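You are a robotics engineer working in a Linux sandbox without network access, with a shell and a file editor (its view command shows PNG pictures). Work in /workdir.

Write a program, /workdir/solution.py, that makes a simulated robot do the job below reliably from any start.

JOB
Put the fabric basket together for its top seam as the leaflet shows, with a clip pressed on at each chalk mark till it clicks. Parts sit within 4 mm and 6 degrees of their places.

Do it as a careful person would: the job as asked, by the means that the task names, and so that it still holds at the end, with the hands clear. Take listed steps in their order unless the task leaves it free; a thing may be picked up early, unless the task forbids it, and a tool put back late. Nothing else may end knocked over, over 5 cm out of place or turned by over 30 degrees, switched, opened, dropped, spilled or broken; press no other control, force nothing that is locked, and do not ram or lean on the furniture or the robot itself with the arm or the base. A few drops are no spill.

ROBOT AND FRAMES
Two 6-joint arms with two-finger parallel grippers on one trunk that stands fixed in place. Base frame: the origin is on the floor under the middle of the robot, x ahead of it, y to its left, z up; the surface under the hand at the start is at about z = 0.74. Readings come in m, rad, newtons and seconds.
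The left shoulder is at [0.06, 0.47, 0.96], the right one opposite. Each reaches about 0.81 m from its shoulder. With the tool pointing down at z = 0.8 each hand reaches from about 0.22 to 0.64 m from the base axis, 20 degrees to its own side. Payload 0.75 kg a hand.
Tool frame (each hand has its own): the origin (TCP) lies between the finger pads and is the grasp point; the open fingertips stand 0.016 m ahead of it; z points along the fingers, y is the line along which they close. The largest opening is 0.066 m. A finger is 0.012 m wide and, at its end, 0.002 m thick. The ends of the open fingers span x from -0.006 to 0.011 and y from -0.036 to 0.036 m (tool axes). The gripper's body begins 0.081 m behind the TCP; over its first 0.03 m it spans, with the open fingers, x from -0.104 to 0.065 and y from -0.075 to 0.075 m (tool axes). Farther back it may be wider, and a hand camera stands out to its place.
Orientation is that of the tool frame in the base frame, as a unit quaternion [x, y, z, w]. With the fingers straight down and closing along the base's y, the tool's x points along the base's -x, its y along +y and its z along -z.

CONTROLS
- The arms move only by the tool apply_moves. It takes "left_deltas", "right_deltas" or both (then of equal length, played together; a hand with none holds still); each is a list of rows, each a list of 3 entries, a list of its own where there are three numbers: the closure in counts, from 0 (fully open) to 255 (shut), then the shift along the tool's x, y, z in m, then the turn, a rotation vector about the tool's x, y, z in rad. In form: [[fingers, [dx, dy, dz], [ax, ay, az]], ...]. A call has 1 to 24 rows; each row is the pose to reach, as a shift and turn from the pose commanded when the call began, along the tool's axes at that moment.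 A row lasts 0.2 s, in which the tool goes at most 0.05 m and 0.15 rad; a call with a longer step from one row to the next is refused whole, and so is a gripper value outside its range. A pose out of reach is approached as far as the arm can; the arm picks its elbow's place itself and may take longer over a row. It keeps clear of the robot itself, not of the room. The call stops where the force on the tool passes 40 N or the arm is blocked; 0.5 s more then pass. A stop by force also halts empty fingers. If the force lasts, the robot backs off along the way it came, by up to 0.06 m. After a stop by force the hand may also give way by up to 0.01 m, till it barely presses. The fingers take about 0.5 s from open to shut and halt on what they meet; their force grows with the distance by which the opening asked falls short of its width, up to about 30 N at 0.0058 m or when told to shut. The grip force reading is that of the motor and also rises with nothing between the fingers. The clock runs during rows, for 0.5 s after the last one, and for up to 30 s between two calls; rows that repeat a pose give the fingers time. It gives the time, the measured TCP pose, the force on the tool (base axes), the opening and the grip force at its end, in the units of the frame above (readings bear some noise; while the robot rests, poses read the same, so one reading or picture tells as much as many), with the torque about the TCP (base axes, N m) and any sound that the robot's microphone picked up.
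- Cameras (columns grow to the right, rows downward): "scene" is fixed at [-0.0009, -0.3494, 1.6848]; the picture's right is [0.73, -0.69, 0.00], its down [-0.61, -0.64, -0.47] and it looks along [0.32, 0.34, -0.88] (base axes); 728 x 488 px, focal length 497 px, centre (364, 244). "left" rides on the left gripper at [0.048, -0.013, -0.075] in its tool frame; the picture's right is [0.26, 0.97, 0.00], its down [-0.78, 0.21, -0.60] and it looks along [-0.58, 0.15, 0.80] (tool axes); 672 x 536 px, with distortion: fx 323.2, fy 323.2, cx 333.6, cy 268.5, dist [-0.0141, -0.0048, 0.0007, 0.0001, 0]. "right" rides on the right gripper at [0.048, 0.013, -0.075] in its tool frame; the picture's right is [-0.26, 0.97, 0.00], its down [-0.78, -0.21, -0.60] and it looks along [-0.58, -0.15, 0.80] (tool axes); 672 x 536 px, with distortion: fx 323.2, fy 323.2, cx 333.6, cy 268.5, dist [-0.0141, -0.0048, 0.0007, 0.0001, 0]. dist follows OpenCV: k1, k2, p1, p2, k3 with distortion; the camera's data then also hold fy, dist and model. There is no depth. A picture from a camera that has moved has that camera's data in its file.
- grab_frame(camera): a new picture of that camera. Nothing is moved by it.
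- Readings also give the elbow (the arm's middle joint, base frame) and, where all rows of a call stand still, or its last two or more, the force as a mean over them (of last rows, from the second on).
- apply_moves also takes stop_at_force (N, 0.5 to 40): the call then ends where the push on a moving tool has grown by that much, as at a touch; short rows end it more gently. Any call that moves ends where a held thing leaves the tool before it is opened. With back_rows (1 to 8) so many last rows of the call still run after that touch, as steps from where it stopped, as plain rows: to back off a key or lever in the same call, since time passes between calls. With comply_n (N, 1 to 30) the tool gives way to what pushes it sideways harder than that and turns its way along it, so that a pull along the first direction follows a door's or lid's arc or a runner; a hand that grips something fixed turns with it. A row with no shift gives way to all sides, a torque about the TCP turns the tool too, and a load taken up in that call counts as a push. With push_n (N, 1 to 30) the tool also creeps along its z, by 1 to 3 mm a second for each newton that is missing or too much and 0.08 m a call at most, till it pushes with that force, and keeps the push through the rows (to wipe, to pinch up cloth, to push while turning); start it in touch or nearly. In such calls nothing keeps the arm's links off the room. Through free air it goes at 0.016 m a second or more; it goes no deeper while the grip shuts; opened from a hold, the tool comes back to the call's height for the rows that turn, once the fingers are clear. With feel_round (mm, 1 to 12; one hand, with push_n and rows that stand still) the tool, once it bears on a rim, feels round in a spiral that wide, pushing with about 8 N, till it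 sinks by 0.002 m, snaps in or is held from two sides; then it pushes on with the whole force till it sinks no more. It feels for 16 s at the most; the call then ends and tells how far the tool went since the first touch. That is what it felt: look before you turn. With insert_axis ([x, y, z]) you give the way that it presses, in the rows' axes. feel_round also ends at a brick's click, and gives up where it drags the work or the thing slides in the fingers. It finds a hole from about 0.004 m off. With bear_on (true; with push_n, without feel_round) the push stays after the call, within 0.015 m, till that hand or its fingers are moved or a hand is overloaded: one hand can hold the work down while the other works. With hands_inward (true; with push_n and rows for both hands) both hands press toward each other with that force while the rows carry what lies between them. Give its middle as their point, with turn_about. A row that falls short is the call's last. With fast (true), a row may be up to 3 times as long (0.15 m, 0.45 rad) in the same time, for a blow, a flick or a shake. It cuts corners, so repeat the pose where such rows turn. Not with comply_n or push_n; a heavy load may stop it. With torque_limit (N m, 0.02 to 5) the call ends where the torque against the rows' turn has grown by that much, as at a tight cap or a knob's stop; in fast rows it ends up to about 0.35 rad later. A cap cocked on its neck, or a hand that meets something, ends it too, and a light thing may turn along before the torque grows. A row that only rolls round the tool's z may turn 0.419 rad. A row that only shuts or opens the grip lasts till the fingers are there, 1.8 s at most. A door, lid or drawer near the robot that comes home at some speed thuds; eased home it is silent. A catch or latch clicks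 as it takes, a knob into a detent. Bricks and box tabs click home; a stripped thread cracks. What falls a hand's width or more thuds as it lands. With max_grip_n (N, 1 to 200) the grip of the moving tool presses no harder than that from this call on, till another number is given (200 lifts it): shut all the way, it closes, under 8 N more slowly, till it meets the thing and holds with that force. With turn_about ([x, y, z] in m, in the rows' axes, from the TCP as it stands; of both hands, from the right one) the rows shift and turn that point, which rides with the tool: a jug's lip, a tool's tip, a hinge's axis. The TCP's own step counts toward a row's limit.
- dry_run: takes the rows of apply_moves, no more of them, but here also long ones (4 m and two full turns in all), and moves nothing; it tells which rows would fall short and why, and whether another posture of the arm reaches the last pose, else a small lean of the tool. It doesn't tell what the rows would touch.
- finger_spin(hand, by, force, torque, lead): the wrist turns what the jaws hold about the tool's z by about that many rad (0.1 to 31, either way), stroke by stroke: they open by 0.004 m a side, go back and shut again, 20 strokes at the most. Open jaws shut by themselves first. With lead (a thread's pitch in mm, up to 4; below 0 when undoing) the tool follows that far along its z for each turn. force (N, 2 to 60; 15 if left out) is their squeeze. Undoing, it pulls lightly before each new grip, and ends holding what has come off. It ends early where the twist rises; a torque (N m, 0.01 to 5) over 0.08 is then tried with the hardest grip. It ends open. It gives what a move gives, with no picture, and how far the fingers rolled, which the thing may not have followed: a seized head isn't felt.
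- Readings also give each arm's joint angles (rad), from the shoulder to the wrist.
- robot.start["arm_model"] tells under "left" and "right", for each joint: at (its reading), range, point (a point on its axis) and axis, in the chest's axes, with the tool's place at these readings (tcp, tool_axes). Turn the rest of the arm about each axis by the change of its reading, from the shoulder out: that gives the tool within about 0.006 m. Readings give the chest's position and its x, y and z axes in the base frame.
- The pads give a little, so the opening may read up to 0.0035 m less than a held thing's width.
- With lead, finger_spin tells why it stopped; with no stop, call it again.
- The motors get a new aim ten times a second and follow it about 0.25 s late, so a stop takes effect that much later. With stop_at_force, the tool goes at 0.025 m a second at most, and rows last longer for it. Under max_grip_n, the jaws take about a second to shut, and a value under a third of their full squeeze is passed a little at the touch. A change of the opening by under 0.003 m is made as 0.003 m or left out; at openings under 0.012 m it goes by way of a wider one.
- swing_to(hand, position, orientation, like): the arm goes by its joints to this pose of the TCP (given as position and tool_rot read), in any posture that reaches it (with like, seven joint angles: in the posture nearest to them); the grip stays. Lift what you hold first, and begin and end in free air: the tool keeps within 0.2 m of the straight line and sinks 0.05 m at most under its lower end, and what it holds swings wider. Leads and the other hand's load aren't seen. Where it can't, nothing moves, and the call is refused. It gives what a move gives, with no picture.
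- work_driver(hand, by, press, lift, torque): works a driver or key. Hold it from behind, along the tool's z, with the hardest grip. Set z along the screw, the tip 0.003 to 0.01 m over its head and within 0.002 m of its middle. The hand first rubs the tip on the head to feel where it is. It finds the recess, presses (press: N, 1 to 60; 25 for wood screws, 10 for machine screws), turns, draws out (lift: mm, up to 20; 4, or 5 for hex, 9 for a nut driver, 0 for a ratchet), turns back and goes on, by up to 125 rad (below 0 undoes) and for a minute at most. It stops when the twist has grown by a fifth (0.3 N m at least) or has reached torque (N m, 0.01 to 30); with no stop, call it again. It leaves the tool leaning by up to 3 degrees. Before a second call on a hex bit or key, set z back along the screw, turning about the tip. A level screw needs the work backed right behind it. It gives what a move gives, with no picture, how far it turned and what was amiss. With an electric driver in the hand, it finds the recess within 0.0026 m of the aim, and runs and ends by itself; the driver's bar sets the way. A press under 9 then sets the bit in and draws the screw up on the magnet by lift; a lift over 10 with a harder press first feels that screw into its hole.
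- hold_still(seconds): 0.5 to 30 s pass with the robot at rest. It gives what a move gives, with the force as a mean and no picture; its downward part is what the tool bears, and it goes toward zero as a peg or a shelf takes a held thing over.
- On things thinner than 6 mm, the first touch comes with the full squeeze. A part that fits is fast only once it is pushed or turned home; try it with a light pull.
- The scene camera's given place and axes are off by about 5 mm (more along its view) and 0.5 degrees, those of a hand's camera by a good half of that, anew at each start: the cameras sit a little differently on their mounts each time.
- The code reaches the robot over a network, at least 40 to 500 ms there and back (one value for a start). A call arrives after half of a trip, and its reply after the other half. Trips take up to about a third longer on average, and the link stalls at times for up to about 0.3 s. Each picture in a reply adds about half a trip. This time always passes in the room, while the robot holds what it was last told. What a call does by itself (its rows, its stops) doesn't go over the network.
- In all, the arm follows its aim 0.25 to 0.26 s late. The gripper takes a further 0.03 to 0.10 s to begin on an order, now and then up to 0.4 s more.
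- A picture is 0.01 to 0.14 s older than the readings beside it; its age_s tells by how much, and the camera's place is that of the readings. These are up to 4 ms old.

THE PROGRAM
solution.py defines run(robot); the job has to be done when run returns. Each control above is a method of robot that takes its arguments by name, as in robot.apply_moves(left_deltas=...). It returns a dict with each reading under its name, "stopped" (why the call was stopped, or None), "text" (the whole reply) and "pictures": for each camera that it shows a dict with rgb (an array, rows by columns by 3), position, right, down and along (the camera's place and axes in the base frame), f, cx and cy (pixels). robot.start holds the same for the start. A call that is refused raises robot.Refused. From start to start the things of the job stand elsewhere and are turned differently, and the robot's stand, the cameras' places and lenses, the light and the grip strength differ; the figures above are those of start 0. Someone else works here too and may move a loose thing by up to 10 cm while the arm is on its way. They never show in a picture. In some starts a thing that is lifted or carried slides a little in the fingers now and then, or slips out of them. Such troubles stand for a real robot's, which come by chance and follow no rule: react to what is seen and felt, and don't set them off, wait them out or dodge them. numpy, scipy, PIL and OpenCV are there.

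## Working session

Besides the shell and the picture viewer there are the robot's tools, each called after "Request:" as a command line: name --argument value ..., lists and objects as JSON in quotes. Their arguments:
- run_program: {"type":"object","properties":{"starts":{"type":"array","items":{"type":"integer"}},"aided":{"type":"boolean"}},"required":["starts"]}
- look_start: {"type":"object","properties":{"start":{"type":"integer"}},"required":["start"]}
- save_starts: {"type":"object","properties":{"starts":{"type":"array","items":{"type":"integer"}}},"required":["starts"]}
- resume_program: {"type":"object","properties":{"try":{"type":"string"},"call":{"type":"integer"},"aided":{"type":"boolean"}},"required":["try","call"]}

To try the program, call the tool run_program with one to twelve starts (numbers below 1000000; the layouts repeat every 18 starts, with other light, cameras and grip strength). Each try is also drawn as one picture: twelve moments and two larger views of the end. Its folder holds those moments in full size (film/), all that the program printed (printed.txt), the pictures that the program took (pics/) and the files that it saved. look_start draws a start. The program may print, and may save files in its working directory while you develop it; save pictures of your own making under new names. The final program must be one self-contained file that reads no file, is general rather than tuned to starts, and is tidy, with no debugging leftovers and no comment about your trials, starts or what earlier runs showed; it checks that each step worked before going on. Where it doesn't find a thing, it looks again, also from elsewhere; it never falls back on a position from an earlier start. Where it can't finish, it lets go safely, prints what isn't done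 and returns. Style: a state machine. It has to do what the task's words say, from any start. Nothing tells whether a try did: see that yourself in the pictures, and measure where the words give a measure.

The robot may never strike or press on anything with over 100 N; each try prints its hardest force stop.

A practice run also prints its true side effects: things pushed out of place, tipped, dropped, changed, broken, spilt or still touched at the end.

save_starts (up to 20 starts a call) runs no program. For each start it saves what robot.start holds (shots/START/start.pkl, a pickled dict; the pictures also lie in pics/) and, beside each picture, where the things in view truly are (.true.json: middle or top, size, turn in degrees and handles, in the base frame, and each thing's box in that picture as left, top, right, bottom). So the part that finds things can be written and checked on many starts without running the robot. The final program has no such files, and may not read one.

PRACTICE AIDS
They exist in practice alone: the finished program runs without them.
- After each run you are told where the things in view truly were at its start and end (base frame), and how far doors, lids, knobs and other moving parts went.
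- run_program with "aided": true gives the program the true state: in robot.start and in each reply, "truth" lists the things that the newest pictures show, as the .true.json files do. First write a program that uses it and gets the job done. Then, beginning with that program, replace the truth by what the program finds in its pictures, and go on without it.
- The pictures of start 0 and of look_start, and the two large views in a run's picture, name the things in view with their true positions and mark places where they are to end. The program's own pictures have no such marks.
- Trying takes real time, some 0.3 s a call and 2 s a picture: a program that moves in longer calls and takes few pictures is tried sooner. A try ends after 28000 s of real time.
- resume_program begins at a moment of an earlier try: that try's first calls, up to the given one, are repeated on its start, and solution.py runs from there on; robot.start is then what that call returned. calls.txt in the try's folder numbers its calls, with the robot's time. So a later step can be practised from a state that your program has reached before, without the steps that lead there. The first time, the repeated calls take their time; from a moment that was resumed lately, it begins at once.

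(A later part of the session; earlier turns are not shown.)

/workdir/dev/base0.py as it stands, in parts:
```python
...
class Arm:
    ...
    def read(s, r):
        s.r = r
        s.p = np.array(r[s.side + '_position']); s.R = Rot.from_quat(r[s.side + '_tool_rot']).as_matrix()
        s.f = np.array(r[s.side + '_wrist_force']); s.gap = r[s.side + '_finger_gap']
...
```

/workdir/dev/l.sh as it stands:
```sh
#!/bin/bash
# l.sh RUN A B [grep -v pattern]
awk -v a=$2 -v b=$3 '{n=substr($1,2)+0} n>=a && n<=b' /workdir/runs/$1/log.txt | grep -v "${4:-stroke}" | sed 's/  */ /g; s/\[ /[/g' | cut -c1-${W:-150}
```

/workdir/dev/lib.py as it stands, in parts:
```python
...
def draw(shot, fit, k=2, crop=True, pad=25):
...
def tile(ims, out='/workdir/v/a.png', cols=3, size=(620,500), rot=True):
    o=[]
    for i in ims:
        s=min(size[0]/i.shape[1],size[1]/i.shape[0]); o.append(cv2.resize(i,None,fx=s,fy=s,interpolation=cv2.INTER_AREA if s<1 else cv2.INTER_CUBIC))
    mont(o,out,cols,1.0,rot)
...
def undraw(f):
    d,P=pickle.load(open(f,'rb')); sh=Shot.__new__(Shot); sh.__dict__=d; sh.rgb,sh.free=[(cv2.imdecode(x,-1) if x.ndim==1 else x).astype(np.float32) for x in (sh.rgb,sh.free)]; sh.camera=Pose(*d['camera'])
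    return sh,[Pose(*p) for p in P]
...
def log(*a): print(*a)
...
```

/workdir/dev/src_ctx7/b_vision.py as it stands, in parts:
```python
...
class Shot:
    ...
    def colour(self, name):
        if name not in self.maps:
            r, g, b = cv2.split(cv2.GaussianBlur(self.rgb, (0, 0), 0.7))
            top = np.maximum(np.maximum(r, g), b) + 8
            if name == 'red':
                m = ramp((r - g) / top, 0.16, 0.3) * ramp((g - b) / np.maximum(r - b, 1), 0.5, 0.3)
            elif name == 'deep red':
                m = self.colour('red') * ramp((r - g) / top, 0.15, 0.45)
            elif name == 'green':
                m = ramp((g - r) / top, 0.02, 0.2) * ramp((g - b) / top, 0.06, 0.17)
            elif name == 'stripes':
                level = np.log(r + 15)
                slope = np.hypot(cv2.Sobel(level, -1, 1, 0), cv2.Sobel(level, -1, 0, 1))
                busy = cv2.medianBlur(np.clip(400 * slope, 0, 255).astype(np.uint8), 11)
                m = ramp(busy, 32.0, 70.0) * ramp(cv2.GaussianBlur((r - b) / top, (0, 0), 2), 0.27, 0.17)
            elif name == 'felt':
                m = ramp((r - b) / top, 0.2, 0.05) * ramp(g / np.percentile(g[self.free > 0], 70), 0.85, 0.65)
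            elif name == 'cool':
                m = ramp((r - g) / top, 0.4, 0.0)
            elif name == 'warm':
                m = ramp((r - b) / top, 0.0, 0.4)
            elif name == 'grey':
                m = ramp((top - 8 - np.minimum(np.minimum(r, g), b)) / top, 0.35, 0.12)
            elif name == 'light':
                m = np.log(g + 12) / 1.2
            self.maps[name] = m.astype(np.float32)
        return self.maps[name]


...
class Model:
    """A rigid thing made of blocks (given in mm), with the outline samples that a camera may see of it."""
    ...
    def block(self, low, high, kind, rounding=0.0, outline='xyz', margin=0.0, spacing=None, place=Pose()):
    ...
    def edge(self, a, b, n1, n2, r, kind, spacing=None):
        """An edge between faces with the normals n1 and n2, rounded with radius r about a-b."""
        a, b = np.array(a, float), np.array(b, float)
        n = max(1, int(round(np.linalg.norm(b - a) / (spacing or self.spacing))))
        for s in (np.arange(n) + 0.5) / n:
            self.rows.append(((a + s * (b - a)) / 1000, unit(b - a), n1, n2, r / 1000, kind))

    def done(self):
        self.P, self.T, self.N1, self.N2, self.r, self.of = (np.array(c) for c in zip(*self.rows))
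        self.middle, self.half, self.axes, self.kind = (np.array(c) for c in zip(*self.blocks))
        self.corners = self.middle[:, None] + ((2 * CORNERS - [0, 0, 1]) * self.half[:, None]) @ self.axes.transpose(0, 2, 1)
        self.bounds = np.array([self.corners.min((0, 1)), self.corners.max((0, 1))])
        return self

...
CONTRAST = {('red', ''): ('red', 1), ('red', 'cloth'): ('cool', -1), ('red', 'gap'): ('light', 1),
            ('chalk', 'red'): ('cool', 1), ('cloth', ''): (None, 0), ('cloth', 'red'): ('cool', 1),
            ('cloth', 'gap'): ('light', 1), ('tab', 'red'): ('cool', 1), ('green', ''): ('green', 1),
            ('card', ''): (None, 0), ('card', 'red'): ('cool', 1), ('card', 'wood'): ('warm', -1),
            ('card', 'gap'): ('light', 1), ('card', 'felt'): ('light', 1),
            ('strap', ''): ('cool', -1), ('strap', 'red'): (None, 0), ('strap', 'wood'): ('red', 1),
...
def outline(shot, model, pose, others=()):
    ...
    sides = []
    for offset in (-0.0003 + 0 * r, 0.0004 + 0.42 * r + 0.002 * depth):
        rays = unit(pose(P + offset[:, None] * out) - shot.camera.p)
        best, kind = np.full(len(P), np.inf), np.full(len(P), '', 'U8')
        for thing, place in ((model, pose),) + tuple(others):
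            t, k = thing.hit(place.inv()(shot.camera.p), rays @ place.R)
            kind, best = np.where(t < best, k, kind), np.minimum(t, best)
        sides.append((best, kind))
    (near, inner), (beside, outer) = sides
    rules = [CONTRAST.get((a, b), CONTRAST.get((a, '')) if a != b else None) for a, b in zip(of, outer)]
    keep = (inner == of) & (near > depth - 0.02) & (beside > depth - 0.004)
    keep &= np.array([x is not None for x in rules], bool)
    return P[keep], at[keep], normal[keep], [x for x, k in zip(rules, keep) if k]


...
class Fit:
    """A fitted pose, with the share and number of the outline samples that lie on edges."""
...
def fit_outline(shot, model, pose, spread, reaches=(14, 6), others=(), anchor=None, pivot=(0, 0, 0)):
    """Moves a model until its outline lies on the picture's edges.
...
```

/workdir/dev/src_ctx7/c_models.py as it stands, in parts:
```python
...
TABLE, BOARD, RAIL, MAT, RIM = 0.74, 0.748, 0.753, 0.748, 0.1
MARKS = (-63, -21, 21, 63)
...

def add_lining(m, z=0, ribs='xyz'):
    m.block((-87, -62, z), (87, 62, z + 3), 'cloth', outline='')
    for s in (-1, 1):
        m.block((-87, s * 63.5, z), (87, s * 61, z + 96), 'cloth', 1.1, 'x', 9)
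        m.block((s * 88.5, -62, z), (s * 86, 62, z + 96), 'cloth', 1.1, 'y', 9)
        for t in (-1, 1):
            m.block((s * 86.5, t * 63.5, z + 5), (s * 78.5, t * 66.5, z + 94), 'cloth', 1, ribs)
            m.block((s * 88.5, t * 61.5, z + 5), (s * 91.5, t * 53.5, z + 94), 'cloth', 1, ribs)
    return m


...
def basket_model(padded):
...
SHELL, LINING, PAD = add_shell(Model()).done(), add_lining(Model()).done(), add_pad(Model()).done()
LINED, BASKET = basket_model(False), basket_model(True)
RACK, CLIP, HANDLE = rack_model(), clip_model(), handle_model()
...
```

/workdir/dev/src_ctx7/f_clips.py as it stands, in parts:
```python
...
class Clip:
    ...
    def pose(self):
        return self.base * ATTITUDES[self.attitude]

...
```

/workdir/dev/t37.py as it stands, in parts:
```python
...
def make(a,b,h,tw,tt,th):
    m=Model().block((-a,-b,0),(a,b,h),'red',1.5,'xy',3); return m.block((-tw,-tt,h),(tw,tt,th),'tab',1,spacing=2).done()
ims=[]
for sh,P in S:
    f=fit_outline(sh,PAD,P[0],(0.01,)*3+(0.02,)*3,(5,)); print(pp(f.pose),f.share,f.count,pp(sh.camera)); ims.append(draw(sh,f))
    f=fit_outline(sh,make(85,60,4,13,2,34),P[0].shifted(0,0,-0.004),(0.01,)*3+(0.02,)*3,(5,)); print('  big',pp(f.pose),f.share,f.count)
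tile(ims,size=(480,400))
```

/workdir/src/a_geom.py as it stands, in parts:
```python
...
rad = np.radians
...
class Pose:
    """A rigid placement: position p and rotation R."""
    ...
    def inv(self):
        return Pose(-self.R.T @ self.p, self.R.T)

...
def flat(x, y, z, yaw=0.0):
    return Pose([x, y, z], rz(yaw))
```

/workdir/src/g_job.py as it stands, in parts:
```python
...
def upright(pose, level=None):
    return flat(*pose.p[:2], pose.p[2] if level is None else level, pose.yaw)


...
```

View /workdir/v/a.png

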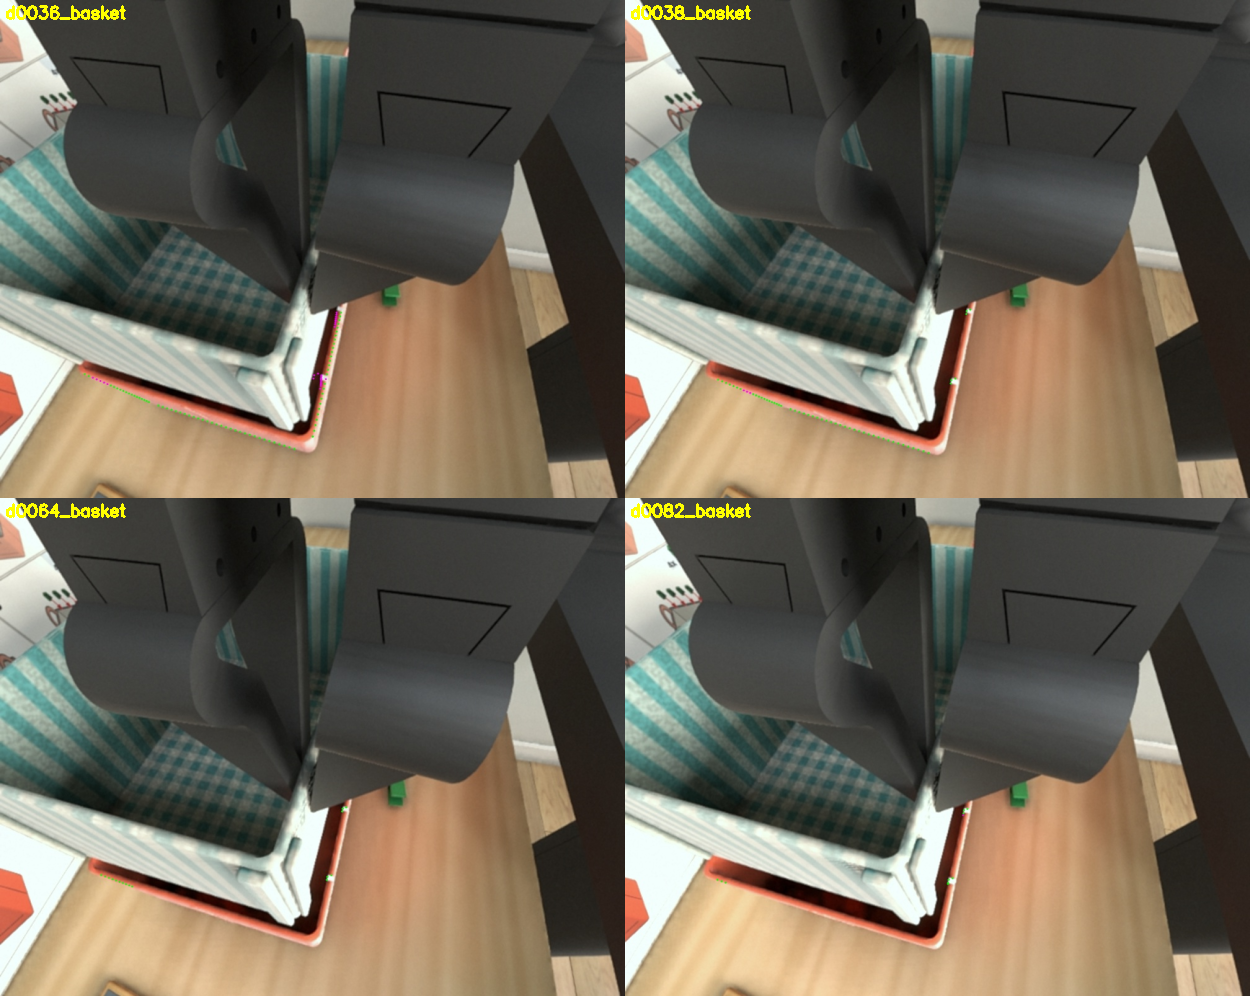

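```bash
cd /workdir && sed -n 1,91p dev/lib.py | cut -c1-170 | grep -n "^def " ; grep -n "def undraw" -A12 dev/lib.py; grep -n "def tile" -A10 dev/lib.py; grep -n "def rectify" -A10 dev/lib.py; dev/l.sh 030_start9 20 160 'stroke\|TRUE' | cut -c1-110 | head -90
```

```text
6:def load(f):
8:def draw(shot, fit, k=2, crop=True, pad=25):
20:def tile(ims, out='/workdir/v/a.png', cols=3, size=(620,500), rot=True):
25:def things(s):
30:def true_pose(t): return flat(t['centre'][0],t['centre'][1],t['foot_top_z'][0],rad(t['yaw']))
31:def pp(T): return f"{T.p*1000} yaw {np.degrees(T.yaw):.1f} lean {np.degrees(T.R[:2,2])}"
32:def mounted(f, side, mt, gap=0.066):
34:def best_fit(shot,model,T,prior=(0.015,)*3+(0.04,)*3,others=()):
36:def refine(make,x,steps,shots,its=3):
55:def undraw(f):
58:def rectify(shot,T,xr,yr,z,k=16,plane='xy',grid=5):
75:def calibrated(f,gap=0.066):
80:def log(*a): print(*a)
81:def pv(T): return f"{T.p*1000} rot {np.degrees(turn_of(T.R))}"
82:def scatter(x,y,c=None,title='',size=(420,300),xr=None,yr=None):
55:def undraw(f):
56-    d,P=pickle.load(open(f,'rb')); sh=Shot.__new__(Shot); sh.__dict__=d; sh.rgb,sh.free=[(cv2.imdecode(x,-1) if x.ndim==1 else x).astype(np.float32) for x in (sh.rgb,sh.free)]; sh.camera=Pose(*d['camera'])
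57-    return sh,[Pose(*p) for p in P]
58-def rectify(shot,T,xr,yr,z,k=16,plane='xy',grid=5):
59-    xs=np.arange(xr[0],xr[1],1/k); ys=np.arange(yr[1],yr[0],-1/k); X,Y=np.meshgrid(xs,ys); Z=np.full_like(X,z)
60-    P=np.stack({'xy':[X,Y,Z],'xz':[X,Z,Y],'yz':[Z,X,Y]}[plane],-1)/1000
61-    at=shot.project(T(P)).astype(np.float32)
62-    im=cv2.remap(shot.rgb[:,:,::-1].astype(np.uint8),at,None,cv2.INTER_CUBIC); im=((im/255.)**0.75*255).astype(np.uint8)
63-    for x in range(int(np.ceil(xr[0])),int(xr[1])):
64-        u=int((x-xr[0])*k); cv2.line(im,(u,0),(u,12 if x%grid==0 else 5),(0,255,255))
65-        if x%grid==0: cv2.putText(im,str(x),(u-10,26),0,0.4,(0,255,255)); 
66-    for y in range(int(np.ceil(yr[0])),int(yr[1])):
67-        v=int((yr[1]-y)*k); cv2.line(im,(0,v),(12 if y%grid==0 else 5,v),(0,255,255))
20:def tile(ims, out='/workdir/v/a.png', cols=3, size=(620,500), rot=True):
21-    o=[]
22-    for i in ims:
23-        s=min(size[0]/i.shape[1],size[1]/i.shape[0]); o.append(cv2.resize(i,None,fx=s,fy=s,interpolation=cv2.INTER_AREA if s<1 else cv2.INTER_CUBIC))
24-    mont(o,out,cols,1.0,rot)
25-def things(s):
26-    T={}
27-    for c in ['scene','left','right']:
28-        for t in json.load(open(f'/workdir/shots/{s}/pics/000_{c}.true.json'))['things']: T[(t['name'],tuple(t['centre']))]=t
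29-    return list(T.values())
30-def true_pose(t): return flat(t['centre'][0],t['centre'][1],t['foot_top_z'][0],rad(t['yaw']))
58:def rectify(shot,T,xr,yr,z,k=16,plane='xy',grid=5):
59-    xs=np.arange(xr[0],xr[1],1/k); ys=np.arange(yr[1],yr[0],-1/k); X,Y=np.meshgrid(xs,ys); Z=np.full_like(X,z)
60-    P=np.stack({'xy':[X,Y,Z],'xz':[X,Z,Y],'yz':[Z,X,Y]}[plane],-1)/1000
61-    at=shot.project(T(P)).astype(np.float32)
62-    im=cv2.remap(shot.rgb[:,:,::-1].astype(np.uint8),at,None,cv2.INTER_CUBIC); im=((im/255.)**0.75*255).astype(np.uint8)
63-    for x in range(int(np.ceil(xr[0])),int(xr[1])):
64-        u=int((x-xr[0])*k); cv2.line(im,(u,0),(u,12 if x%grid==0 else 5),(0,255,255))
65-        if x%grid==0: cv2.putText(im,str(x),(u-10,26),0,0.4,(0,255,255)); 
66-    for y in range(int(np.ceil(yr[0])),int(yr[1])):
67-        v=int((yr[1]-y)*k); cv2.line(im,(0,v),(12 if y%grid==0 else 5,v),(0,255,255))
68-        if y%grid==0: cv2.putText(im,str(y),(14,v+4),0,0.4,(0,255,255))
[21] locate shell 0 0.88 207 [464.1 27.56 739.93] yaw 63.6 lean [0.02 -0.01]
[21] learn [464.12 27.75 739.88] yaw 63.6 lean [0.01 -0. ] [0. 0.33 -0.06 -0.14 -0.46 -1.02]
[21] STATE take_insert t=40
[23] locate lining 0 0.91 150 [519.38 317.54 746.11] yaw 84.7 lean [0. 0.04]
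[25] locate lining 1 0.92 148 [519.38 318.03 746.66] yaw 84.8 lean [-0. -0.11]
[28] before 0.81 136 [-1.61 1.29 0.26] rot [0.27 0.24 -0.04]
[32] grasp [54.3 62.3 88. ] rot [180. -0. 0.] [0.29 -0.63 -0.35] rot [-0.08 -0.09 -0.19] 0.0021
[33] STATE put_insert t=59
[35] in hand 0.87 72 [-0.59 0.67 0.9 ] rot [0.07 0.33 -0.15]
[39] basket 0.90 9 [-0.33 0.69 -0.04] rot [-0.01 -0. -0.16]
[39] SETBACK in put_insert: the basket is not where it was
[39] STATE recover t=69
[40] STATE find_basket t=71
[44] locate shell 0 0.88 227 [472.2 24.72 740.07] yaw 63.2 lean [0.09 -0.01]
[45] STATE put_insert t=84
[47] in hand 0.91 74 [0.06 0.44 -0.48] rot [0.01 -0.24 -0.2 ]
[50] basket 0.83 49 [-1.46 1.23 -0.16] rot [-0. -0.33 0.17]
[50] in hand 0.84 69 [0.13 -0.5 0.64] rot [-0.2 0.2 0.29]
[50] miss [2.81 -1.39 107.36] rot [-0.35 0.65 0.17] [2.21 1.33 107.37]
[54] basket 0.00 0 [0. 0. 0.] rot [0. 0. 0.]
[54] SETBACK in put_insert: the basket is not where it was
[54] STATE recover t=100
[55] STATE find_basket t=101
[59] locate shell 0 0.97 166 [472.41 25.05 740.36] yaw 63.2 lean [-0.01 -0.13]
[60] STATE put_insert t=114
[62] in hand 0.79 65 [0.11 0.01 0.95] rot [-0.16 -0.06 -0.04]
[64] basket 0.95 80 [-1.73 9.57 -0.4 ] rot [-0.02 -0.26 0.36]
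[64] in hand 0.86 70 [0.07 -0.12 0.44] rot [-0.05 0.06 0.12]
[64] miss [2.64 -9.04 107.89] rot [-0.26 0.39 -0.26] [9.02 -2.09 107.9 ]
[67] basket 0.88 28 [-0.5 0.87 -0.02] rot [0.24 -0.01 -0.07]
[67] in hand 0.89 73 [0.06 0.07 0.29] rot [-0.02 -0.03 -0.05]
[67] miss [-0.27 0.29 106.55] rot [-0.27 -0.33 -0.09] [0.01 -0.32 106.55]
[67] STATE lower_lining t=126
[68] sink [-0.04 0.1 3.27] [-3.21 -8.23 0.37] [1.8 -1.5 2.5]
[69] sink [0.27 -0.17 2.27] [-3.19 -8.25 0.47] [1.2 -1.1 3. ]
[71] sink [-0.21 -0.11 3.17] [-8.64 -6.95 0.78] [1.9 -1.7 2.5]
[76] STATE check_insert t=140
[78] locate shell 0 0.95 296 [464.21 27.59 740.02] yaw 63.7 lean [0.06 -0.04]
[78] check 0.96 70 [0.25 0.42 -0.18] rot [0.35 0.23 -0.44]
[78] STATE take_insert t=143
[80] locate pad 0 0.99 161 [369.06 330.47 749.99] yaw -95.1 lean [0.11 -0.07]
[82] locate pad 1 1.00 163 [369.18 330.66 750.02] yaw -95.1 lean [0. -0.17]
[86] before 0.90 107 [0.41 -0.4 1.19] rot [-0.24 0.17 -0.13]
[90] grasp [0. 0. 30.] rot [-177.27 0. -31.26] [0.65 0.36 -0.7 ] rot [-0.35 0.01 0.04] 0.004
[91] STATE put_insert t=166
[93] in hand 1.00 31 [0.15 0.44 -1.93] rot [0.46 -0.27 -0.03]
[97] basket 1.00 39 [0.5 0.73 -0.6 ] rot [-0.05 -0.18 -0.04]
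[97] miss [-0.65 0.44 108.89] rot [-0.14 -0.16 -0.13] [0.45 0.13 108.89]
[97] STATE lower_pad t=177
[98] sink [0.07 0.55 1.82] [2.43 -2.21 -4.76] [1.4 -0.9 2.8]
[99] sink [0.15 -0.01 1.08] [0.45 -7.75 -3.27] [-11.2 9. -0.6]
[100] sink [-0.64 -1. 1.85] [-3.05 -6.14 -5.69] [1. -0.6 2.2]
[103] STATE check_insert t=194
[106] locate shell 0 0.87 284 [463.4 28.04 739.97] yaw 64.0 lean [0.19 0.01]
[106] check 0.99 130 [-0.95 -0.81 1.7 ] rot [-0.41 -0.06 -0.08]
[106] STATE choose_bench t=202
[109] spots [[378.0, -319.0], [366.0, -396.0], [401.0, -253.0], [403.0, -360.0], [421.0, -285.0], [450.0, -181
[109] bench [450. -524.39 740. ] yaw 0.0 lean [0. 0.] []
[109] STATE take_basket t=207
[111] locate shell 0 0.86 246 [470.24 25.01 739.99] yaw 63.7 lean [0.27 -0.09]
[114] before 0.85 123 [0.83 -1.34 -0.5 ] rot [-0.01 0.29 -0.06]
[117] grasp [-90.5 0. 90. ] rot [127.28 -127.28 -0. ] [0.42 -0.32 -1.74] rot [0.08 0.33 -0.06] 0.0084
[118] STATE put_basket t=228
[121] in hand 0.51 19 [0.54 0.34 1.04] rot [0.31 -0.03 -0.09]
[121] SETBACK in put_basket: the part does not hang in the hand as it should
[121] STATE recover t=235
[122] STATE put_basket t=236
[124] in hand 0.51 19 [0.56 0.39 1. ] rot [0.34 -0.03 -0.09]
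[124] SETBACK in put_basket: the part does not hang in the hand as it should
[124] STATE recover t=238
[125] STATE put_basket t=240
[127] in hand 0.51 19 [0.55 0.28 1.02] rot [0.27 -0.04 -0.08]
[127] SETBACK in put_basket: the part does not hang in the hand as it should
[127] STATE recover t=241
[128] STATE put_basket t=243
[130] in hand 0.51 19 [0.54 0.27 1. ] rot [0.26 -0.03 -0.08]
[130] SETBACK in put_basket: the part does not hang in the hand as it should
[130] STATE recover t=244
[131] STATE put_basket t=246
[133] in hand 0.51 19 [0.55 0.3 0.92] rot [0.28 -0.03 -0.08]
[133] SETBACK in put_basket: the part does not hang in the hand as it should
[133] STATE recover t=247
[134] STATE put_basket t=249
[136] in hand 0.51 19 [0.53 0.35 1.03] rot [0.33 -0.02 -0.09]
[136] SETBACK in put_basket: the part does not hang in the hand as it should
[136] STATE recover t=250
[137] STATE put_basket t=252
[139] in hand 0.51 19 [0.56 0.36 1.07] rot [0.33 -0.04 -0.08]
[139] SETBACK in put_basket: the part does not hang in the hand as it should
[139] STATE recover t=253
```

```bash
cd /workdir && grep -n "SETBACK" -B3 runs/030_start13/log.txt | head -5 | cut -c1-120; grep -n "SETBACK" -B3 runs/030_start4/log.txt | head -5| cut -c1-120;  R=runs/030_start9; python3 dev/mont.py $R/d0039_basket.jpg $R/d0054_basket.jpg $R/d0064_basket.jpg $R/d0121_held.jpg -c 2 -s 0.55
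```

```text
30-[36]       stroke [ 0.75  1.27 -1.28] [0.35 0.64 7.76]
31-[37]       stroke [ 0.59 -0.66  1.12] [3.51 5.59 4.7 ]
32-[38]   basket 0.20 20 [-0.86 -3.79  0.09] rot [ 0.05 -0.02  0.51]
33:[38] SETBACK in put_insert: the basket is not where it was
--
504-[477] STATE press_clip t=995
505-[480]   in hand 0.87 55 [-0.11  0.01 -0.56] rot [-0.53 -0.07  0.14]
506-[480]   basket 0.50 50 [ 0.36  0.24 -2.08] rot [-0.1  -0.1  -0.71]
507:[480] SETBACK in press_clip: the basket is not where it was
```

View /workdir/v/a.png

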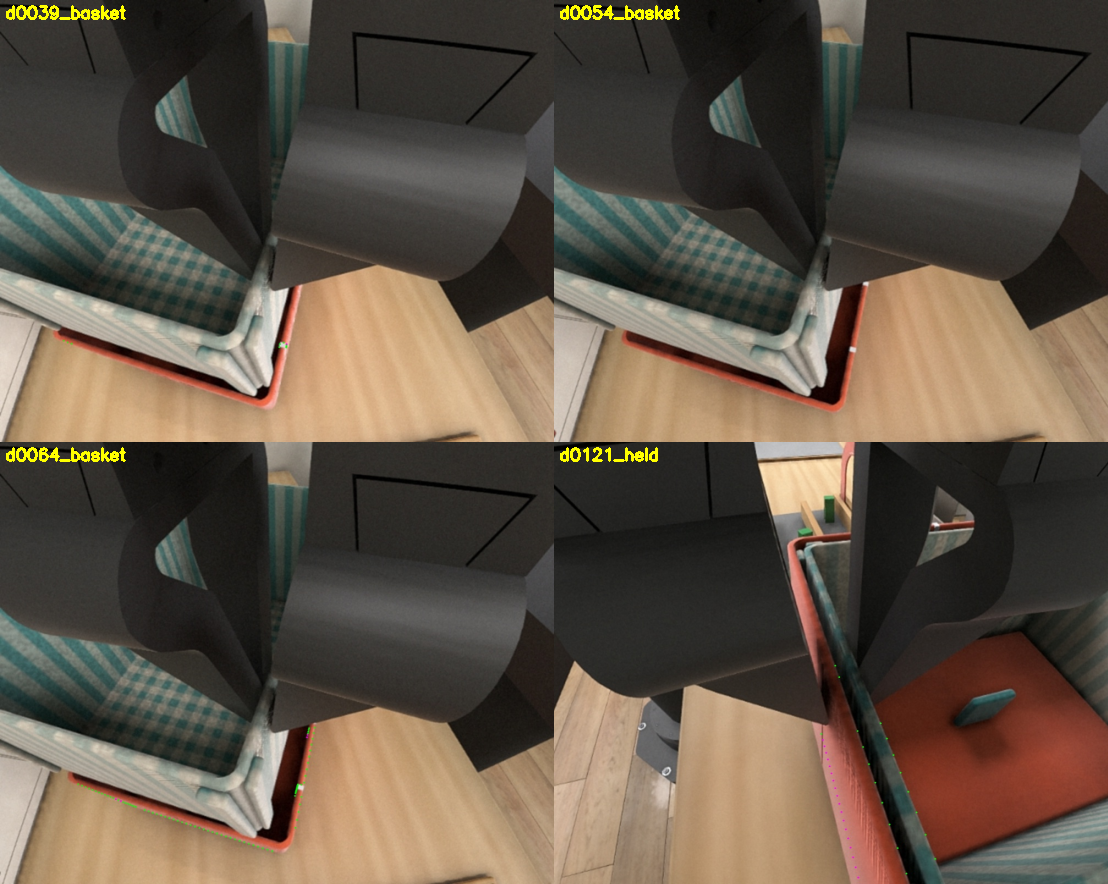

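```bash
cd /workdir && cat > dev/t51.py <<'EOF'
exec(open('/workdir/dev/lib.py').read())
import re,sys
FLOOR=Model().block((-92,-67,0),(92,67,60),'gap',outline='z').done()
def cases():
    for R in sorted(glob.glob('/workdir/runs/030_*'))+sorted(glob.glob('/workdir/runs/026_*')):
        L=open(R+'/log.txt').read().splitlines(); rel=None; T={}
        end=min([int(l[1:].split(']')[0]) for l in L if 'STATE check_insert' in l]+[9999])
        ck=sorted(glob.glob(R+'/c*_put_insert.ck'))
        if not ck: continue
        for f in sorted(glob.glob(R+'/d*_held.pkl')+glob.glob(R+'/d*_basket.pkl')):
            n=int(f.split('/')[-1][1:5])
            if n>end: break
            sh,P=undraw(f)
            if 'held' in f: rel=sh.camera.inv()*P[0]; continue
            tr=[l for l in L if l.startswith(f'[{n}]') and 'TRUE' in l]
            tv=None
            if tr:
                v=[np.array(eval(re.search(r'(\[[-0-9., ]+,[-0-9., ]+\])',l).group(1))) for l in tr if 'shell' in l or 'lining' in l]; tv=(v[1]-v[0])[:2]*1000 if len(v)==2 else None
            yield R.split('/')[-1],n,sh,P[0],sh.camera*rel,tv
ims=[]
for R,n,sh,old,lin,tv in cases():
    out=[]
    for shade in (0,1):
      res=[]
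      for d in ((0,0),(0.003,-0.003),(-0.006,0.005)):
        before=upright(old,TABLE)*Pose([*d,0]); others=[(LINING,lin)]+[(FLOOR,before)]*shade
        fits=[fit_outline(sh,SHELL,before,(far,far,0.002,0.008,0.008,5*far),reaches,others) for far,reaches in ((0.0015,(4,)),(0.004,(10,5)),(0.01,(26,12,5)))]
        f=max(fits,key=Fit.merit); res.append(f)
      e=[((lin([0,0,0])-f.pose([0,0,0.1]))[:2]*1000) for f in res]
      out.append(f'{res[0].share:.2f} {res[0].count:3d} {np.round(e[0],1)} spread {np.ptp(e,axis=0).max():.1f}')
    print(R[2:3]+R[9:],n,' | '.join(out),'true',tv)
EOF
sed -i 's/keep = (inner == of) \& (near > depth - 0.02) \& (beside > depth - 0.004)/keep = (inner == of) \& (beside > depth - 0.004)/; s/(near, inner), (beside, outer) = sides/(_, inner), (beside, outer) = sides/' src/b_vision.py; head -5 dev/lib.py; python3 dev/t51.py
```

```text
import json, glob, pickle, sys, os, time
for _f in sorted(glob.glob('/workdir/src/*.py')): exec(compile(open(_f).read(), _f, 'exec'))
np.set_printoptions(precision=2, suppress=True, linewidth=220)
sys.path.insert(0,'/workdir/dev')
from mont import mont
00 36 0.73  74 [-2.7  1.2] spread 0.0 | 0.73  98 [-2.7  0.8] spread 5.6 true [1. 0.]
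00 38 0.88  78 [ 2.  -0.1] spread 0.3 | 0.93 113 [ 3.9 -0.8] spread 0.4 true [ 4. -1.]
00 40 0.77  76 [-4.3 -0.4] spread 0.1 | 0.78  97 [-4.4 -1. ] spread 5.9 true [ 0. -2.]
00 42 0.84  74 [ 2.6 -0.1] spread 0.1 | 0.88 106 [ 4.3 -0.7] spread 0.3 true [ 4. -2.]
00 50 0.76  72 [-4.6  1.4] spread 0.1 | 0.79  94 [-4.6  0.8] spread 4.3 true [-1.  0.]
00 52 0.73  75 [-0.   0.1] spread 0.2 | 0.78  90 [ 2.7 -0.8] spread 2.8 true [ 3. -1.]
00 60 0.80  77 [-2.9  2.7] spread 0.1 | 0.76  90 [-2.9  2. ] spread 3.5 true [1. 2.]
00 64 0.87  77 [2.9 0.1] spread 0.1 | 0.88 106 [ 4.7 -0.7] spread 0.6 true [ 5. -1.]
00 68 0.72  69 [-3.6  0.9] spread 0.1 | 0.74  89 [-3.6  0.1] spread 4.7 true [1. 0.]
00 72 0.78  76 [ 0.6 -0.4] spread 0.0 | 0.90 108 [ 2.7 -1.2] spread 0.6 true [ 3. -1.]
00 82 0.85  74 [ 0.7 -3.3] spread 0.0 | 0.89 108 [ 2.4 -4. ] spread 0.5 true None
00 92 0.91  79 [ 0.2 -3.1] spread 0.1 | 0.96  91 [ 1.4 -3.8] spread 1.2 true None
00 101 0.94  82 [-0.1 -4.1] spread 0.1 | 0.96 116 [ 1.7 -4.7] spread 0.7 true None
00 112 0.92  72 [ 0.9 -3.3] spread 0.1 | 0.88  84 [ 2.9 -4. ] spread 1.1 true None
00 121 0.91  77 [-0.9 -3.1] spread 0.0 | 0.88 107 [ 1.  -3.7] spread 1.0 true None
00 130 0.86  74 [ 0.1 -2.6] spread 0.1 | 0.89  85 [ 1.2 -3.2] spread 1.3 true None
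013 38 0.20  20 [-4.4  3. ] spread 7.5 | 0.19  20 [-4.3  4. ] spread 3.6 true None
013 50 0.91  40 [-27.1   9.1] spread 1.6 | 0.91  40 [-27.1   9.1] spread 3.0 true [-26.  11.]
013 54 0.97  91 [ 0.1 -1. ] spread 0.0 | 0.91 117 [ 0.7 -0.9] spread 0.3 true [ 0. -1.]
013 58 0.73  87 [-2.5 -0. ] spread 0.0 | 0.74 116 [-2.2 -0.1] spread 1.3 true [-2.  0.]
013 62 0.74  90 [1.4 0.4] spread 0.0 | 0.79 130 [1.6 0.3] spread 0.2 true [2. 0.]
017 39 0.83  90 [-0.8 -0.5] spread 8.4 | 0.85 120 [-0.1 -0.8] spread 8.6 true [-1.  0.]
04 40 0.72  72 [-4.1  1. ] spread 0.0 | 0.79  98 [-4.   0.7] spread 4.3 true [-1.  2.]
04 43 0.93  83 [3.5 1.2] spread 0.0 | 0.95 117 [3.4 1.1] spread 0.0 true [4. 2.]
04 45 0.88  79 [0.2 0.4] spread 3.0 | 0.89 110 [0.4 0.3] spread 3.1 true [0. 1.]
06 39 0.81  79 [-2.4  1.8] spread 0.1 | 0.72  93 [-2.3  0.8] spread 3.6 true [0. 1.]
06 43 0.98  81 [ 3.3 -0.7] spread 0.0 | 0.98 115 [ 3.4 -0.9] spread 0.1 true [3. 2.]
06 47 0.75  80 [-2.  -1.8] spread 0.1 | 0.91 114 [ 1.3 -2.6] spread 0.0 true [0. 1.]
06 50 0.77  78 [-2.6  1.7] spread 0.1 | 0.76 102 [-2.4  1.2] spread 3.2 true [0. 4.]
06 60 0.70  69 [-5.1 -4.1] spread 4.2 | 0.54  67 [-5.1 -4.1] spread 4.1 true [ 9. -1.]
06 62 0.65  64 [-4.7 -5.7] spread 4.7 | 0.52  59 [-4.9 -5.7] spread 11.4 true [ 8. -1.]
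06 65 0.70  62 [ 2.8 -5.4] spread 0.2 | 0.66  59 [-1.8 -4.8] spread 9.4 true [ 9. -1.]
06 67 0.82  64 [-8.2 -5.2] spread 4.0 | 0.59  33 [-8.4  2.9] spread 8.6 true [ 9. -1.]
09 39 0.94  83 [-0.2  0.2] spread 0.1 | 0.89 113 [-0.6  0.2] spread 0.1 true None
09 50 0.96  82 [ 9.3 -1.9] spread 2.2 | 0.84  89 [ 8.9 -2.4] spread 0.2 true [ 9. -2.]
09 54 0.92  79 [ 7.7 -3.7] spread 10.1 | 0.92 100 [ 7.7 -3.9] spread 0.2 true None
09 64 0.95  80 [ 9.1 -1.7] spread 0.0 | 0.90  80 [ 8.8 -2.2] spread 0.2 true [ 8. -2.]
09 67 0.95  81 [-0.4 -0.1] spread 0.1 | 0.90 115 [-0.7 -0.2] spread 0.3 true [-2. -1.]
```

```bash
cd /workdir && python3 - <<'EOF'
s=open('dev/t51.py').read()
s=s.replace("FLOOR=Model().block((-92,-67,0),(92,67,60),'gap',outline='z').done()","""m=Model()
for s in (-1,1):
    m.block((-92,s*70,97),(92,s*67,100),'rim',1.4,'x',5); m.block((s*95,-67,97),(s*92,67,100),'rim',1.4,'y',5)
    for x in MARKS: m.block((x-1.35,s*70.4,97),(x+1.35,s*66.6,100.4),'chalk',outline='y',spacing=1.3)
MOUTH=m.done()
CONTRAST[('chalk','rim')]=('cool',1)
RULES=[('deep red',1),('rg',1),('rg2',1)]""")
s=s.replace("for shade in (0,1):","""r,g,b=cv2.split(cv2.GaussianBlur(sh.rgb,(0,0),0.7)); sh.maps['rg']=((r-g)/100).astype(np.float32); sh.maps['rg2']=(np.log(np.maximum(r-0.6*g,0)+15)).astype(np.float32)
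    for rule in RULES[1:]:
      CONTRAST[('rim','')]=rule""").replace("+[(FLOOR,before)]*shade","").replace("fit_outline(sh,SHELL","fit_outline(sh,MOUTH")
open('dev/t52.py','w').write(s)
EOF
python3 dev/t52.py
```

```text
00 36 0.74  67 [0.4 0.7] spread 0.1 | 0.42  31 [-4.8  0.8] spread 8.8 true [1. 0.]
00 38 0.91  88 [ 3.5 -0.8] spread 0.0 | 0.64  62 [ 4.  -0.9] spread 6.0 true [ 4. -1.]
00 40 0.76  68 [-1.1 -1.2] spread 6.5 | 0.62  37 [-4.5 -1.1] spread 7.9 true [ 0. -2.]
00 42 0.89  85 [ 3.7 -0.5] spread 0.2 | 0.71  68 [ 4.1 -0.8] spread 0.3 true [ 4. -2.]
00 50 0.69  60 [-1.3  0.7] spread 6.2 | 0.59  34 [-4.5  0.8] spread 8.3 true [-1.  0.]
00 52 0.83  79 [ 2.2 -0.7] spread 0.1 | 0.67  64 [ 2.7 -0.9] spread 5.9 true [ 3. -1.]
00 60 0.74  65 [-0.3  2. ] spread 0.0 | 0.54  31 [-3.   1.9] spread 9.5 true [1. 2.]
00 64 0.91  88 [ 4.1 -0.4] spread 0.2 | 0.73  71 [ 4.9 -0.7] spread 7.0 true [ 5. -1.]
00 68 0.86  75 [-0.7  0.2] spread 0.0 | 0.63  37 [-3.6  0.1] spread 8.0 true [1. 0.]
00 72 0.96  90 [ 2.3 -1. ] spread 0.2 | 0.74  70 [ 2.8 -1.2] spread 5.9 true [ 3. -1.]
00 82 0.91  87 [ 1.7 -3.7] spread 0.3 | 0.80  78 [ 2.3 -4.1] spread 8.0 true None
00 92 0.84  81 [ 0.9 -3.6] spread 0.1 | 0.70  68 [ 2.6 -4. ] spread 8.0 true None
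00 101 0.80  78 [ 1.3 -4.8] spread 1.4 | 0.85  83 [ 2.5 -4.9] spread 0.4 true None
00 112 0.96  93 [ 2.8 -3.7] spread 0.6 | 0.79  77 [ 2.7 -4.1] spread 8.6 true None
00 121 0.81  77 [ 0.1 -3.5] spread 0.4 | 0.75  73 [ 1.8 -3.9] spread 6.7 true None
00 130 0.85  81 [ 0.8 -3.1] spread 0.4 | 0.82  80 [ 2.3 -3.4] spread 10.3 true None
013 38 0.00   0 [-4.3  2. ] spread 8.5 | 0.21  17 [-3.2  1.8] spread 9.1 true None
013 50 0.00   0 [-26.2   9.1] spread 10.3 | 0.00   0 [-26.2   9.1] spread 10.3 true [-26.  11.]
013 54 0.73  80 [ 0.9 -0.8] spread 0.1 | 0.71  78 [ 1.  -0.7] spread 8.3 true [ 0. -1.]
013 58 0.70  74 [-1.3  0.1] spread 0.1 | 0.70  73 [-1.2  0.2] spread 6.0 true [-2.  0.]
013 62 0.70  78 [2.1 0.5] spread 0.0 | 0.70  78 [2.2 0.5] spread 0.0 true [2. 0.]
017 39 0.64  60 [-0.1 -0.9] spread 1.0 | 0.54  52 [ 0.  -0.9] spread 5.4 true [-1.  0.]
04 40 0.69  60 [-1.2  1.8] spread 0.2 | 0.50  29 [-3.7  0.8] spread 7.9 true [-1.  2.]
04 43 0.98  93 [3.3 1.6] spread 0.1 | 0.72  70 [3.5 1.1] spread 6.9 true [4. 2.]
04 45 0.87  77 [-0.6  0.5] spread 0.1 | 0.63  60 [1.2 0.5] spread 5.8 true [0. 1.]
06 39 0.63  55 [-0.1  0.7] spread 0.1 | 0.62  56 [2.2 0.6] spread 9.3 true [0. 1.]
06 43 0.74  70 [ 3.5 -1.1] spread 0.1 | 0.67  64 [ 3.5 -1.1] spread 7.2 true [3. 2.]
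06 47 0.64  61 [ 0.4 -2.7] spread 0.1 | 0.64  62 [ 2.3 -2.7] spread 6.5 true [0. 1.]
06 50 0.72  63 [-0.2  1. ] spread 7.0 | 0.57  53 [0.7 0.8] spread 7.2 true [0. 4.]
06 60 0.15  13 [-1.9 -4.4] spread 8.0 | 0.01   1 [-5.3 -4.5] spread 8.4 true [ 9. -1.]
06 62 0.45  38 [-0.9  2.8] spread 6.8 | 0.41  29 [-4.7  2.9] spread 6.3 true [ 8. -1.]
06 65 0.14  13 [-2.3 -5.7] spread 11.2 | 0.12  11 [-1.7 -5.4] spread 9.1 true [ 9. -1.]
06 67 0.47  39 [-1.1  2.8] spread 10.1 | 0.45  26 [-8.1  2.9] spread 8.2 true [ 9. -1.]
09 39 0.98  82 [-1.1  0.3] spread 0.1 | 0.90  76 [-1.   0.2] spread 2.6 true None
09 50 0.94  83 [ 8.6 -2.3] spread 0.0 | 0.69  61 [ 8.5 -2.3] spread 5.5 true [ 9. -2.]
09 54 0.97  88 [ 7.2 -3.7] spread 0.1 | 0.94  85 [ 7.1 -3.8] spread 5.4 true None
09 64 0.98  85 [ 8.6 -2. ] spread 0.1 | 0.71  62 [ 8.4 -2. ] spread 5.3 true [ 8. -2.]
09 67 0.96  82 [-1.  -0.1] spread 0.3 | 0.91  77 [-1.  -0.1] spread 5.4 true [-2. -1.]
```

```bash
cd /workdir && cat > dev/t53.py <<'EOF'
exec(open('/workdir/dev/t52.py').read().split('ims=[]')[0])
ims=[]; CONTRAST[('rim','')]=('rg',1)
for R,n,sh,old,lin,tv in cases():
    if (R[9:],n) not in (('0',36),('4',40),('6',39),('6',62),('13',58),('17',39)): continue
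    r,g,b=cv2.split(cv2.GaussianBlur(sh.rgb,(0,0),0.7)); sh.maps['rg']=((r-g)/100).astype(np.float32)
    before=upright(old,TABLE); others=[(LINING,lin)]
    f=max([fit_outline(sh,MOUTH,before,(far,far,0.002,0.008,0.008,5*far),reaches,others) for far,reaches in ((0.0015,(4,)),(0.004,(10,5)),(0.01,(26,12,5)))],key=Fit.merit)
    ims.append(draw(sh,f,3))
tile(ims,cols=2,size=(640,400))
EOF
python3 dev/t53.py
```

```text
(no output)
```

View /workdir/v/a.png

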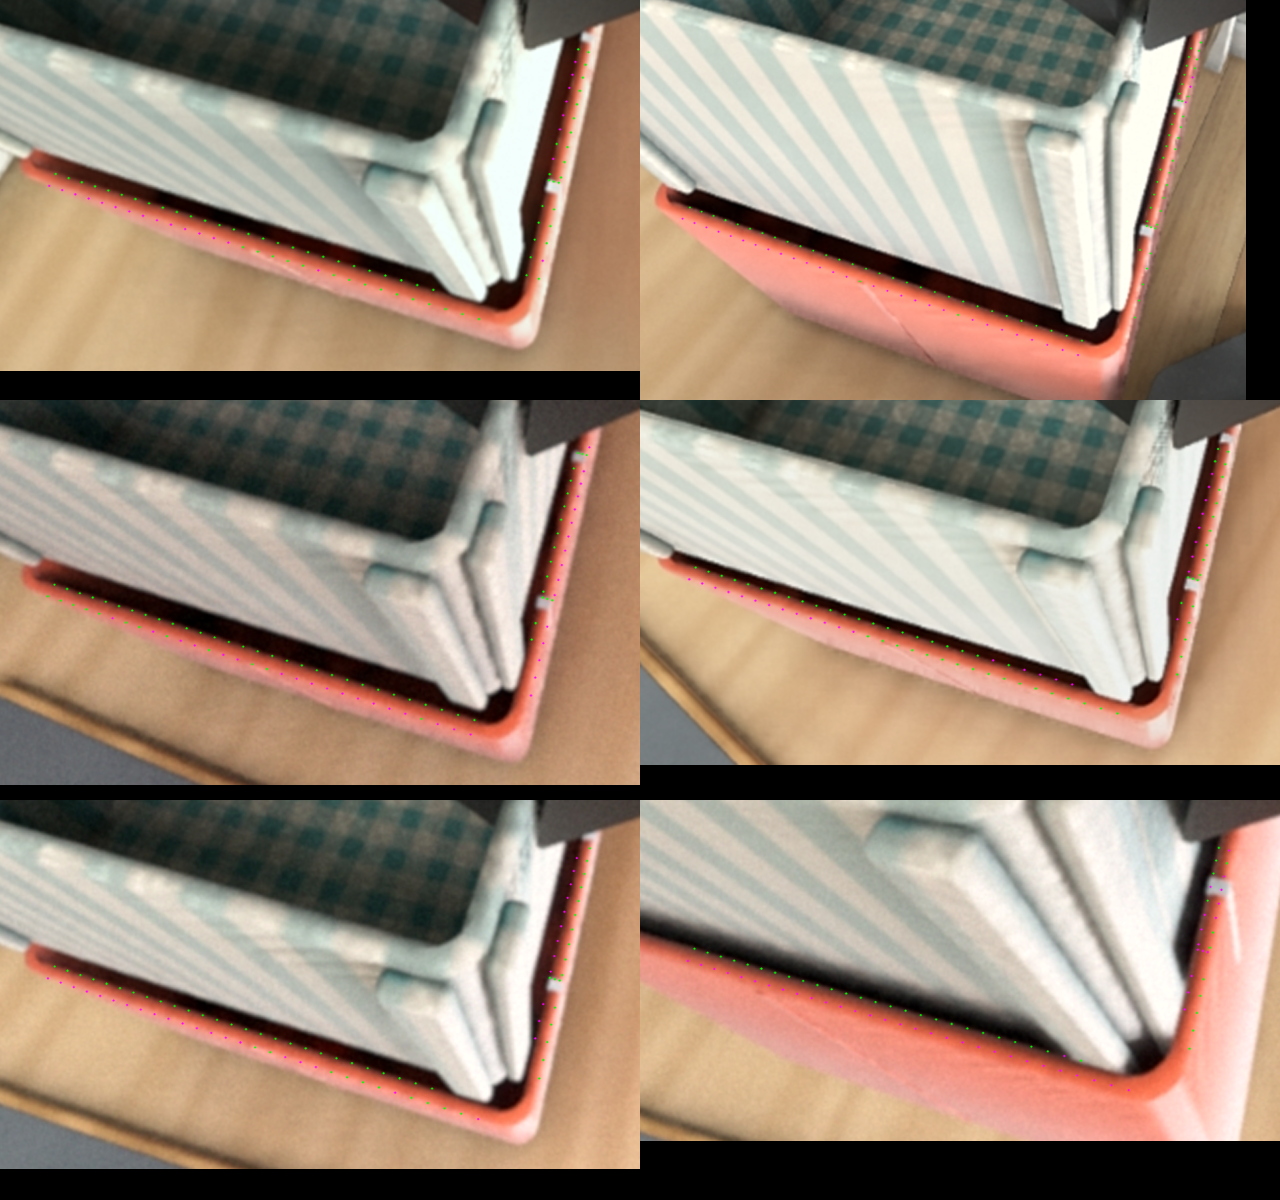

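```bash
cd /workdir && cp dev/src_ctx7/b_vision.py src/b_vision.py && python3 - <<'EOF'
def edit(p,*pairs):
    s=open(p).read()
    for a,b in pairs:
        assert s.count(a)==1,(s.count(a),a)
        s=s.replace(a,b)
    open(p,'w').write(s)
open('dev/ed.py','w').write('''def edit(p,*pairs):
    p='/workdir/src/'+p; s=open(p).read()
    for a,b in pairs:
        if isinstance(a,tuple):
            assert s.count(a[0])==1,(s.count(a[0]),a[0]); i=s.index(a[0]); j=s.index(a[1],i) if a[1] else len(s); s=s[:i]+b+s[j:]
        else:
            assert s.count(a)==1,(s.count(a),a); s=s.replace(a,b)
    open(p,'w').write(s)
''')
edit('src/b_vision.py',("""            elif name == 'green':""","""            elif name == 'lit red':
                m = (r - g) / 100
            elif name == 'green':"""),
("('chalk', 'red'): ('cool', 1), ","('chalk', 'red'): ('cool', 1), ('chalk', 'rim'): ('cool', 1), ('rim', ''): ('lit red', 1),\n            "))
edit('src/c_models.py',("def add_lining(","""def mouth_model():
    \"\"\"The inner edge of the shell's rim, and the chalk marks on it.\"\"\"
    m = Model()
    for yaw, along, out in ((0, 87, 68.5), (180, 87, 68.5), (90, 62, 93.5), (270, 62, 93.5)):
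        wall = flat(0, 0, 98.6, rad(yaw))
        m.block((-along - 5, out - 1.5, -1.4), (along + 5, out + 1.5, 1.4), 'rim', outline='', place=wall)
        m.edge(wall((-along, out, 0)), wall((along, out, 0)), wall.R @ [0, -0.1, 1], wall.R @ [0, -0.1, -1], 1.4, 'rim', 3)
    for x, s in product(MARKS, (-1, 1)):
        m.block((x - 1.35, s * 70.4, 97), (x + 1.35, s * 66.6, 100.4), 'chalk', outline='y', spacing=1.3)
    return m.done()


def add_lining("""),
("LINED, BASKET = basket_model(False), basket_model(True)","MOUTH, LINED, BASKET = mouth_model(), basket_model(False), basket_model(True)"))
s=open('dev/t51.py').read()
s=s.replace("for shade in (0,1):","for shade in (0,):").replace("fit_outline(sh,SHELL","fit_outline(sh,MOUTH").replace("(-0.006,0.005)","(-0.006,0.005),(0.004,0.004),(-0.004,-0.004)").replace("spread {np.ptp(e,axis=0).max():.1f}","spread {np.round(np.abs(np.array(e)-e[0]).max(1),1)}")
open('dev/t52.py','w').write(s)
EOF
python3 dev/t52.py
```

```text
00 36 0.95  38 [-2.8  0.7] spread [0.  3.  4.  4.1 4.2] true [1. 0.]
00 38 1.00  68 [ 4.  -0.9] spread [0.  0.1 0.  0.  0. ] true [ 4. -1.]
00 40 0.91  41 [-4.5 -1.1] spread [0.  3.  4.9 4.8 4. ] true [ 0. -2.]
00 42 1.00  68 [ 4.3 -0.8] spread [0. 0. 0. 0. 0.] true [ 4. -2.]
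00 50 0.93  38 [-4.5  0.8] spread [0.  3.  4.7 4.6 4.1] true [-1.  0.]
00 52 1.00  66 [ 2.8 -0.8] spread [0.  5.8 0.  0.1 6.6] true [ 3. -1.]
00 60 0.93  40 [-4.2  2. ] spread [0.  1.7 5.2 5.2 4.2] true [1. 2.]
00 64 1.00  68 [ 4.7 -0.7] spread [0.  0.2 0.  0.  0. ] true [ 5. -1.]
00 68 0.95  40 [-3.6  0.1] spread [0.  3.  4.  4.  4.2] true [1. 0.]
00 72 1.00  66 [ 2.7 -1.2] spread [0.  0.1 0.  0.  5.3] true [ 3. -1.]
00 82 1.00  68 [ 2.2 -4.1] spread [0.  0.1 0.  0.  7.1] true None
00 92 1.00  68 [ 2.  -3.9] spread [0.  0.2 0.  0.  5. ] true None
00 101 0.99  68 [ 1.9 -4.7] spread [0.  0.2 0.  0.1 0.1] true None
00 112 1.00  68 [ 2.2 -4. ] spread [0.  0.1 0.  0.  3.8] true None
00 121 0.97  66 [ 1.3 -3.8] spread [0.  0.  0.  0.1 0. ] true None
00 130 1.00  68 [ 1.8 -3.3] spread [0.  0.1 0.  0.1 4.1] true None
013 38 0.00   0 [-4.2  2.1] spread [0.  3.3 5.4 4.3 4.4] true None
013 50 0.00   0 [-26.2   9.1] spread [0.  3.5 6.8 4.7 4.7] true [-26.  11.]
013 54 0.95  73 [ 0.7 -0.7] spread [0. 0. 0. 0. 0.] true [ 0. -1.]
013 58 0.94  67 [-1.4  0.2] spread [0.  4.7 0.  0.  6.4] true [-2.  0.]
013 62 1.00  78 [1.6 0.5] spread [0.  0.  0.1 0.1 0.1] true [2. 0.]
017 39 0.95  62 [-0.1 -0.9] spread [0.  0.  0.  4.6 0.1] true [-1.  0.]
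04 40 0.95  39 [-3.8  0.8] spread [0.  2.9 3.8 3.8 4.8] true [-1.  2.]
04 43 1.00  68 [3.2 1.1] spread [0.  0.1 0.  0.  7.3] true [4. 2.]
04 45 0.98  63 [0.4 0.4] spread [0.  3.9 0.1 0.1 4.8] true [0. 1.]
06 39 0.98  60 [0.9 0.7] spread [0.  6.2 0.  0.1 7.1] true [0. 1.]
06 43 1.00  67 [ 3.2 -1. ] spread [0.  0.2 0.  0.1 0. ] true [3. 2.]
06 47 0.97  66 [ 1.1 -2.6] spread [0.  0.  0.1 0.1 0. ] true [0. 1.]
06 50 1.00  64 [0.8 0.9] spread [0.  0.1 0.1 0.1 4.7] true [0. 4.]
06 60 0.00   0 [-5.3 -4.6] spread [0.  3.  7.4 3.9 7. ] true [ 9. -1.]
06 62 0.93  37 [-4.6  3. ] spread [0.  3.  3.  2.9 3.9] true [ 8. -1.]
06 65 0.44  25 [-1.3  1.7] spread [ 0.  10.1  1.5 11.1  1.1] true [ 9. -1.]
06 67 0.97  37 [-8.1  3. ] spread [0.  3.1 6.7 3.9 4. ] true [ 9. -1.]
09 39 1.00  55 [-1.1  0.3] spread [0.  0.1 0.  0.  5.6] true None
09 50 1.00  58 [ 8.3 -2.1] spread [0.  0.  0.  0.  8.9] true [ 9. -2.]
09 54 1.00  61 [ 6.9 -3.6] spread [0.  0.  0.  0.  8.9] true None
09 64 1.00  58 [ 8.2 -1.9] spread [0.  0.1 0.  0.  0.1] true [ 8. -2.]
09 67 1.00  57 [-1.1 -0.1] spread [0.  0.1 0.  0.  5. ] true [-2. -1.]
```

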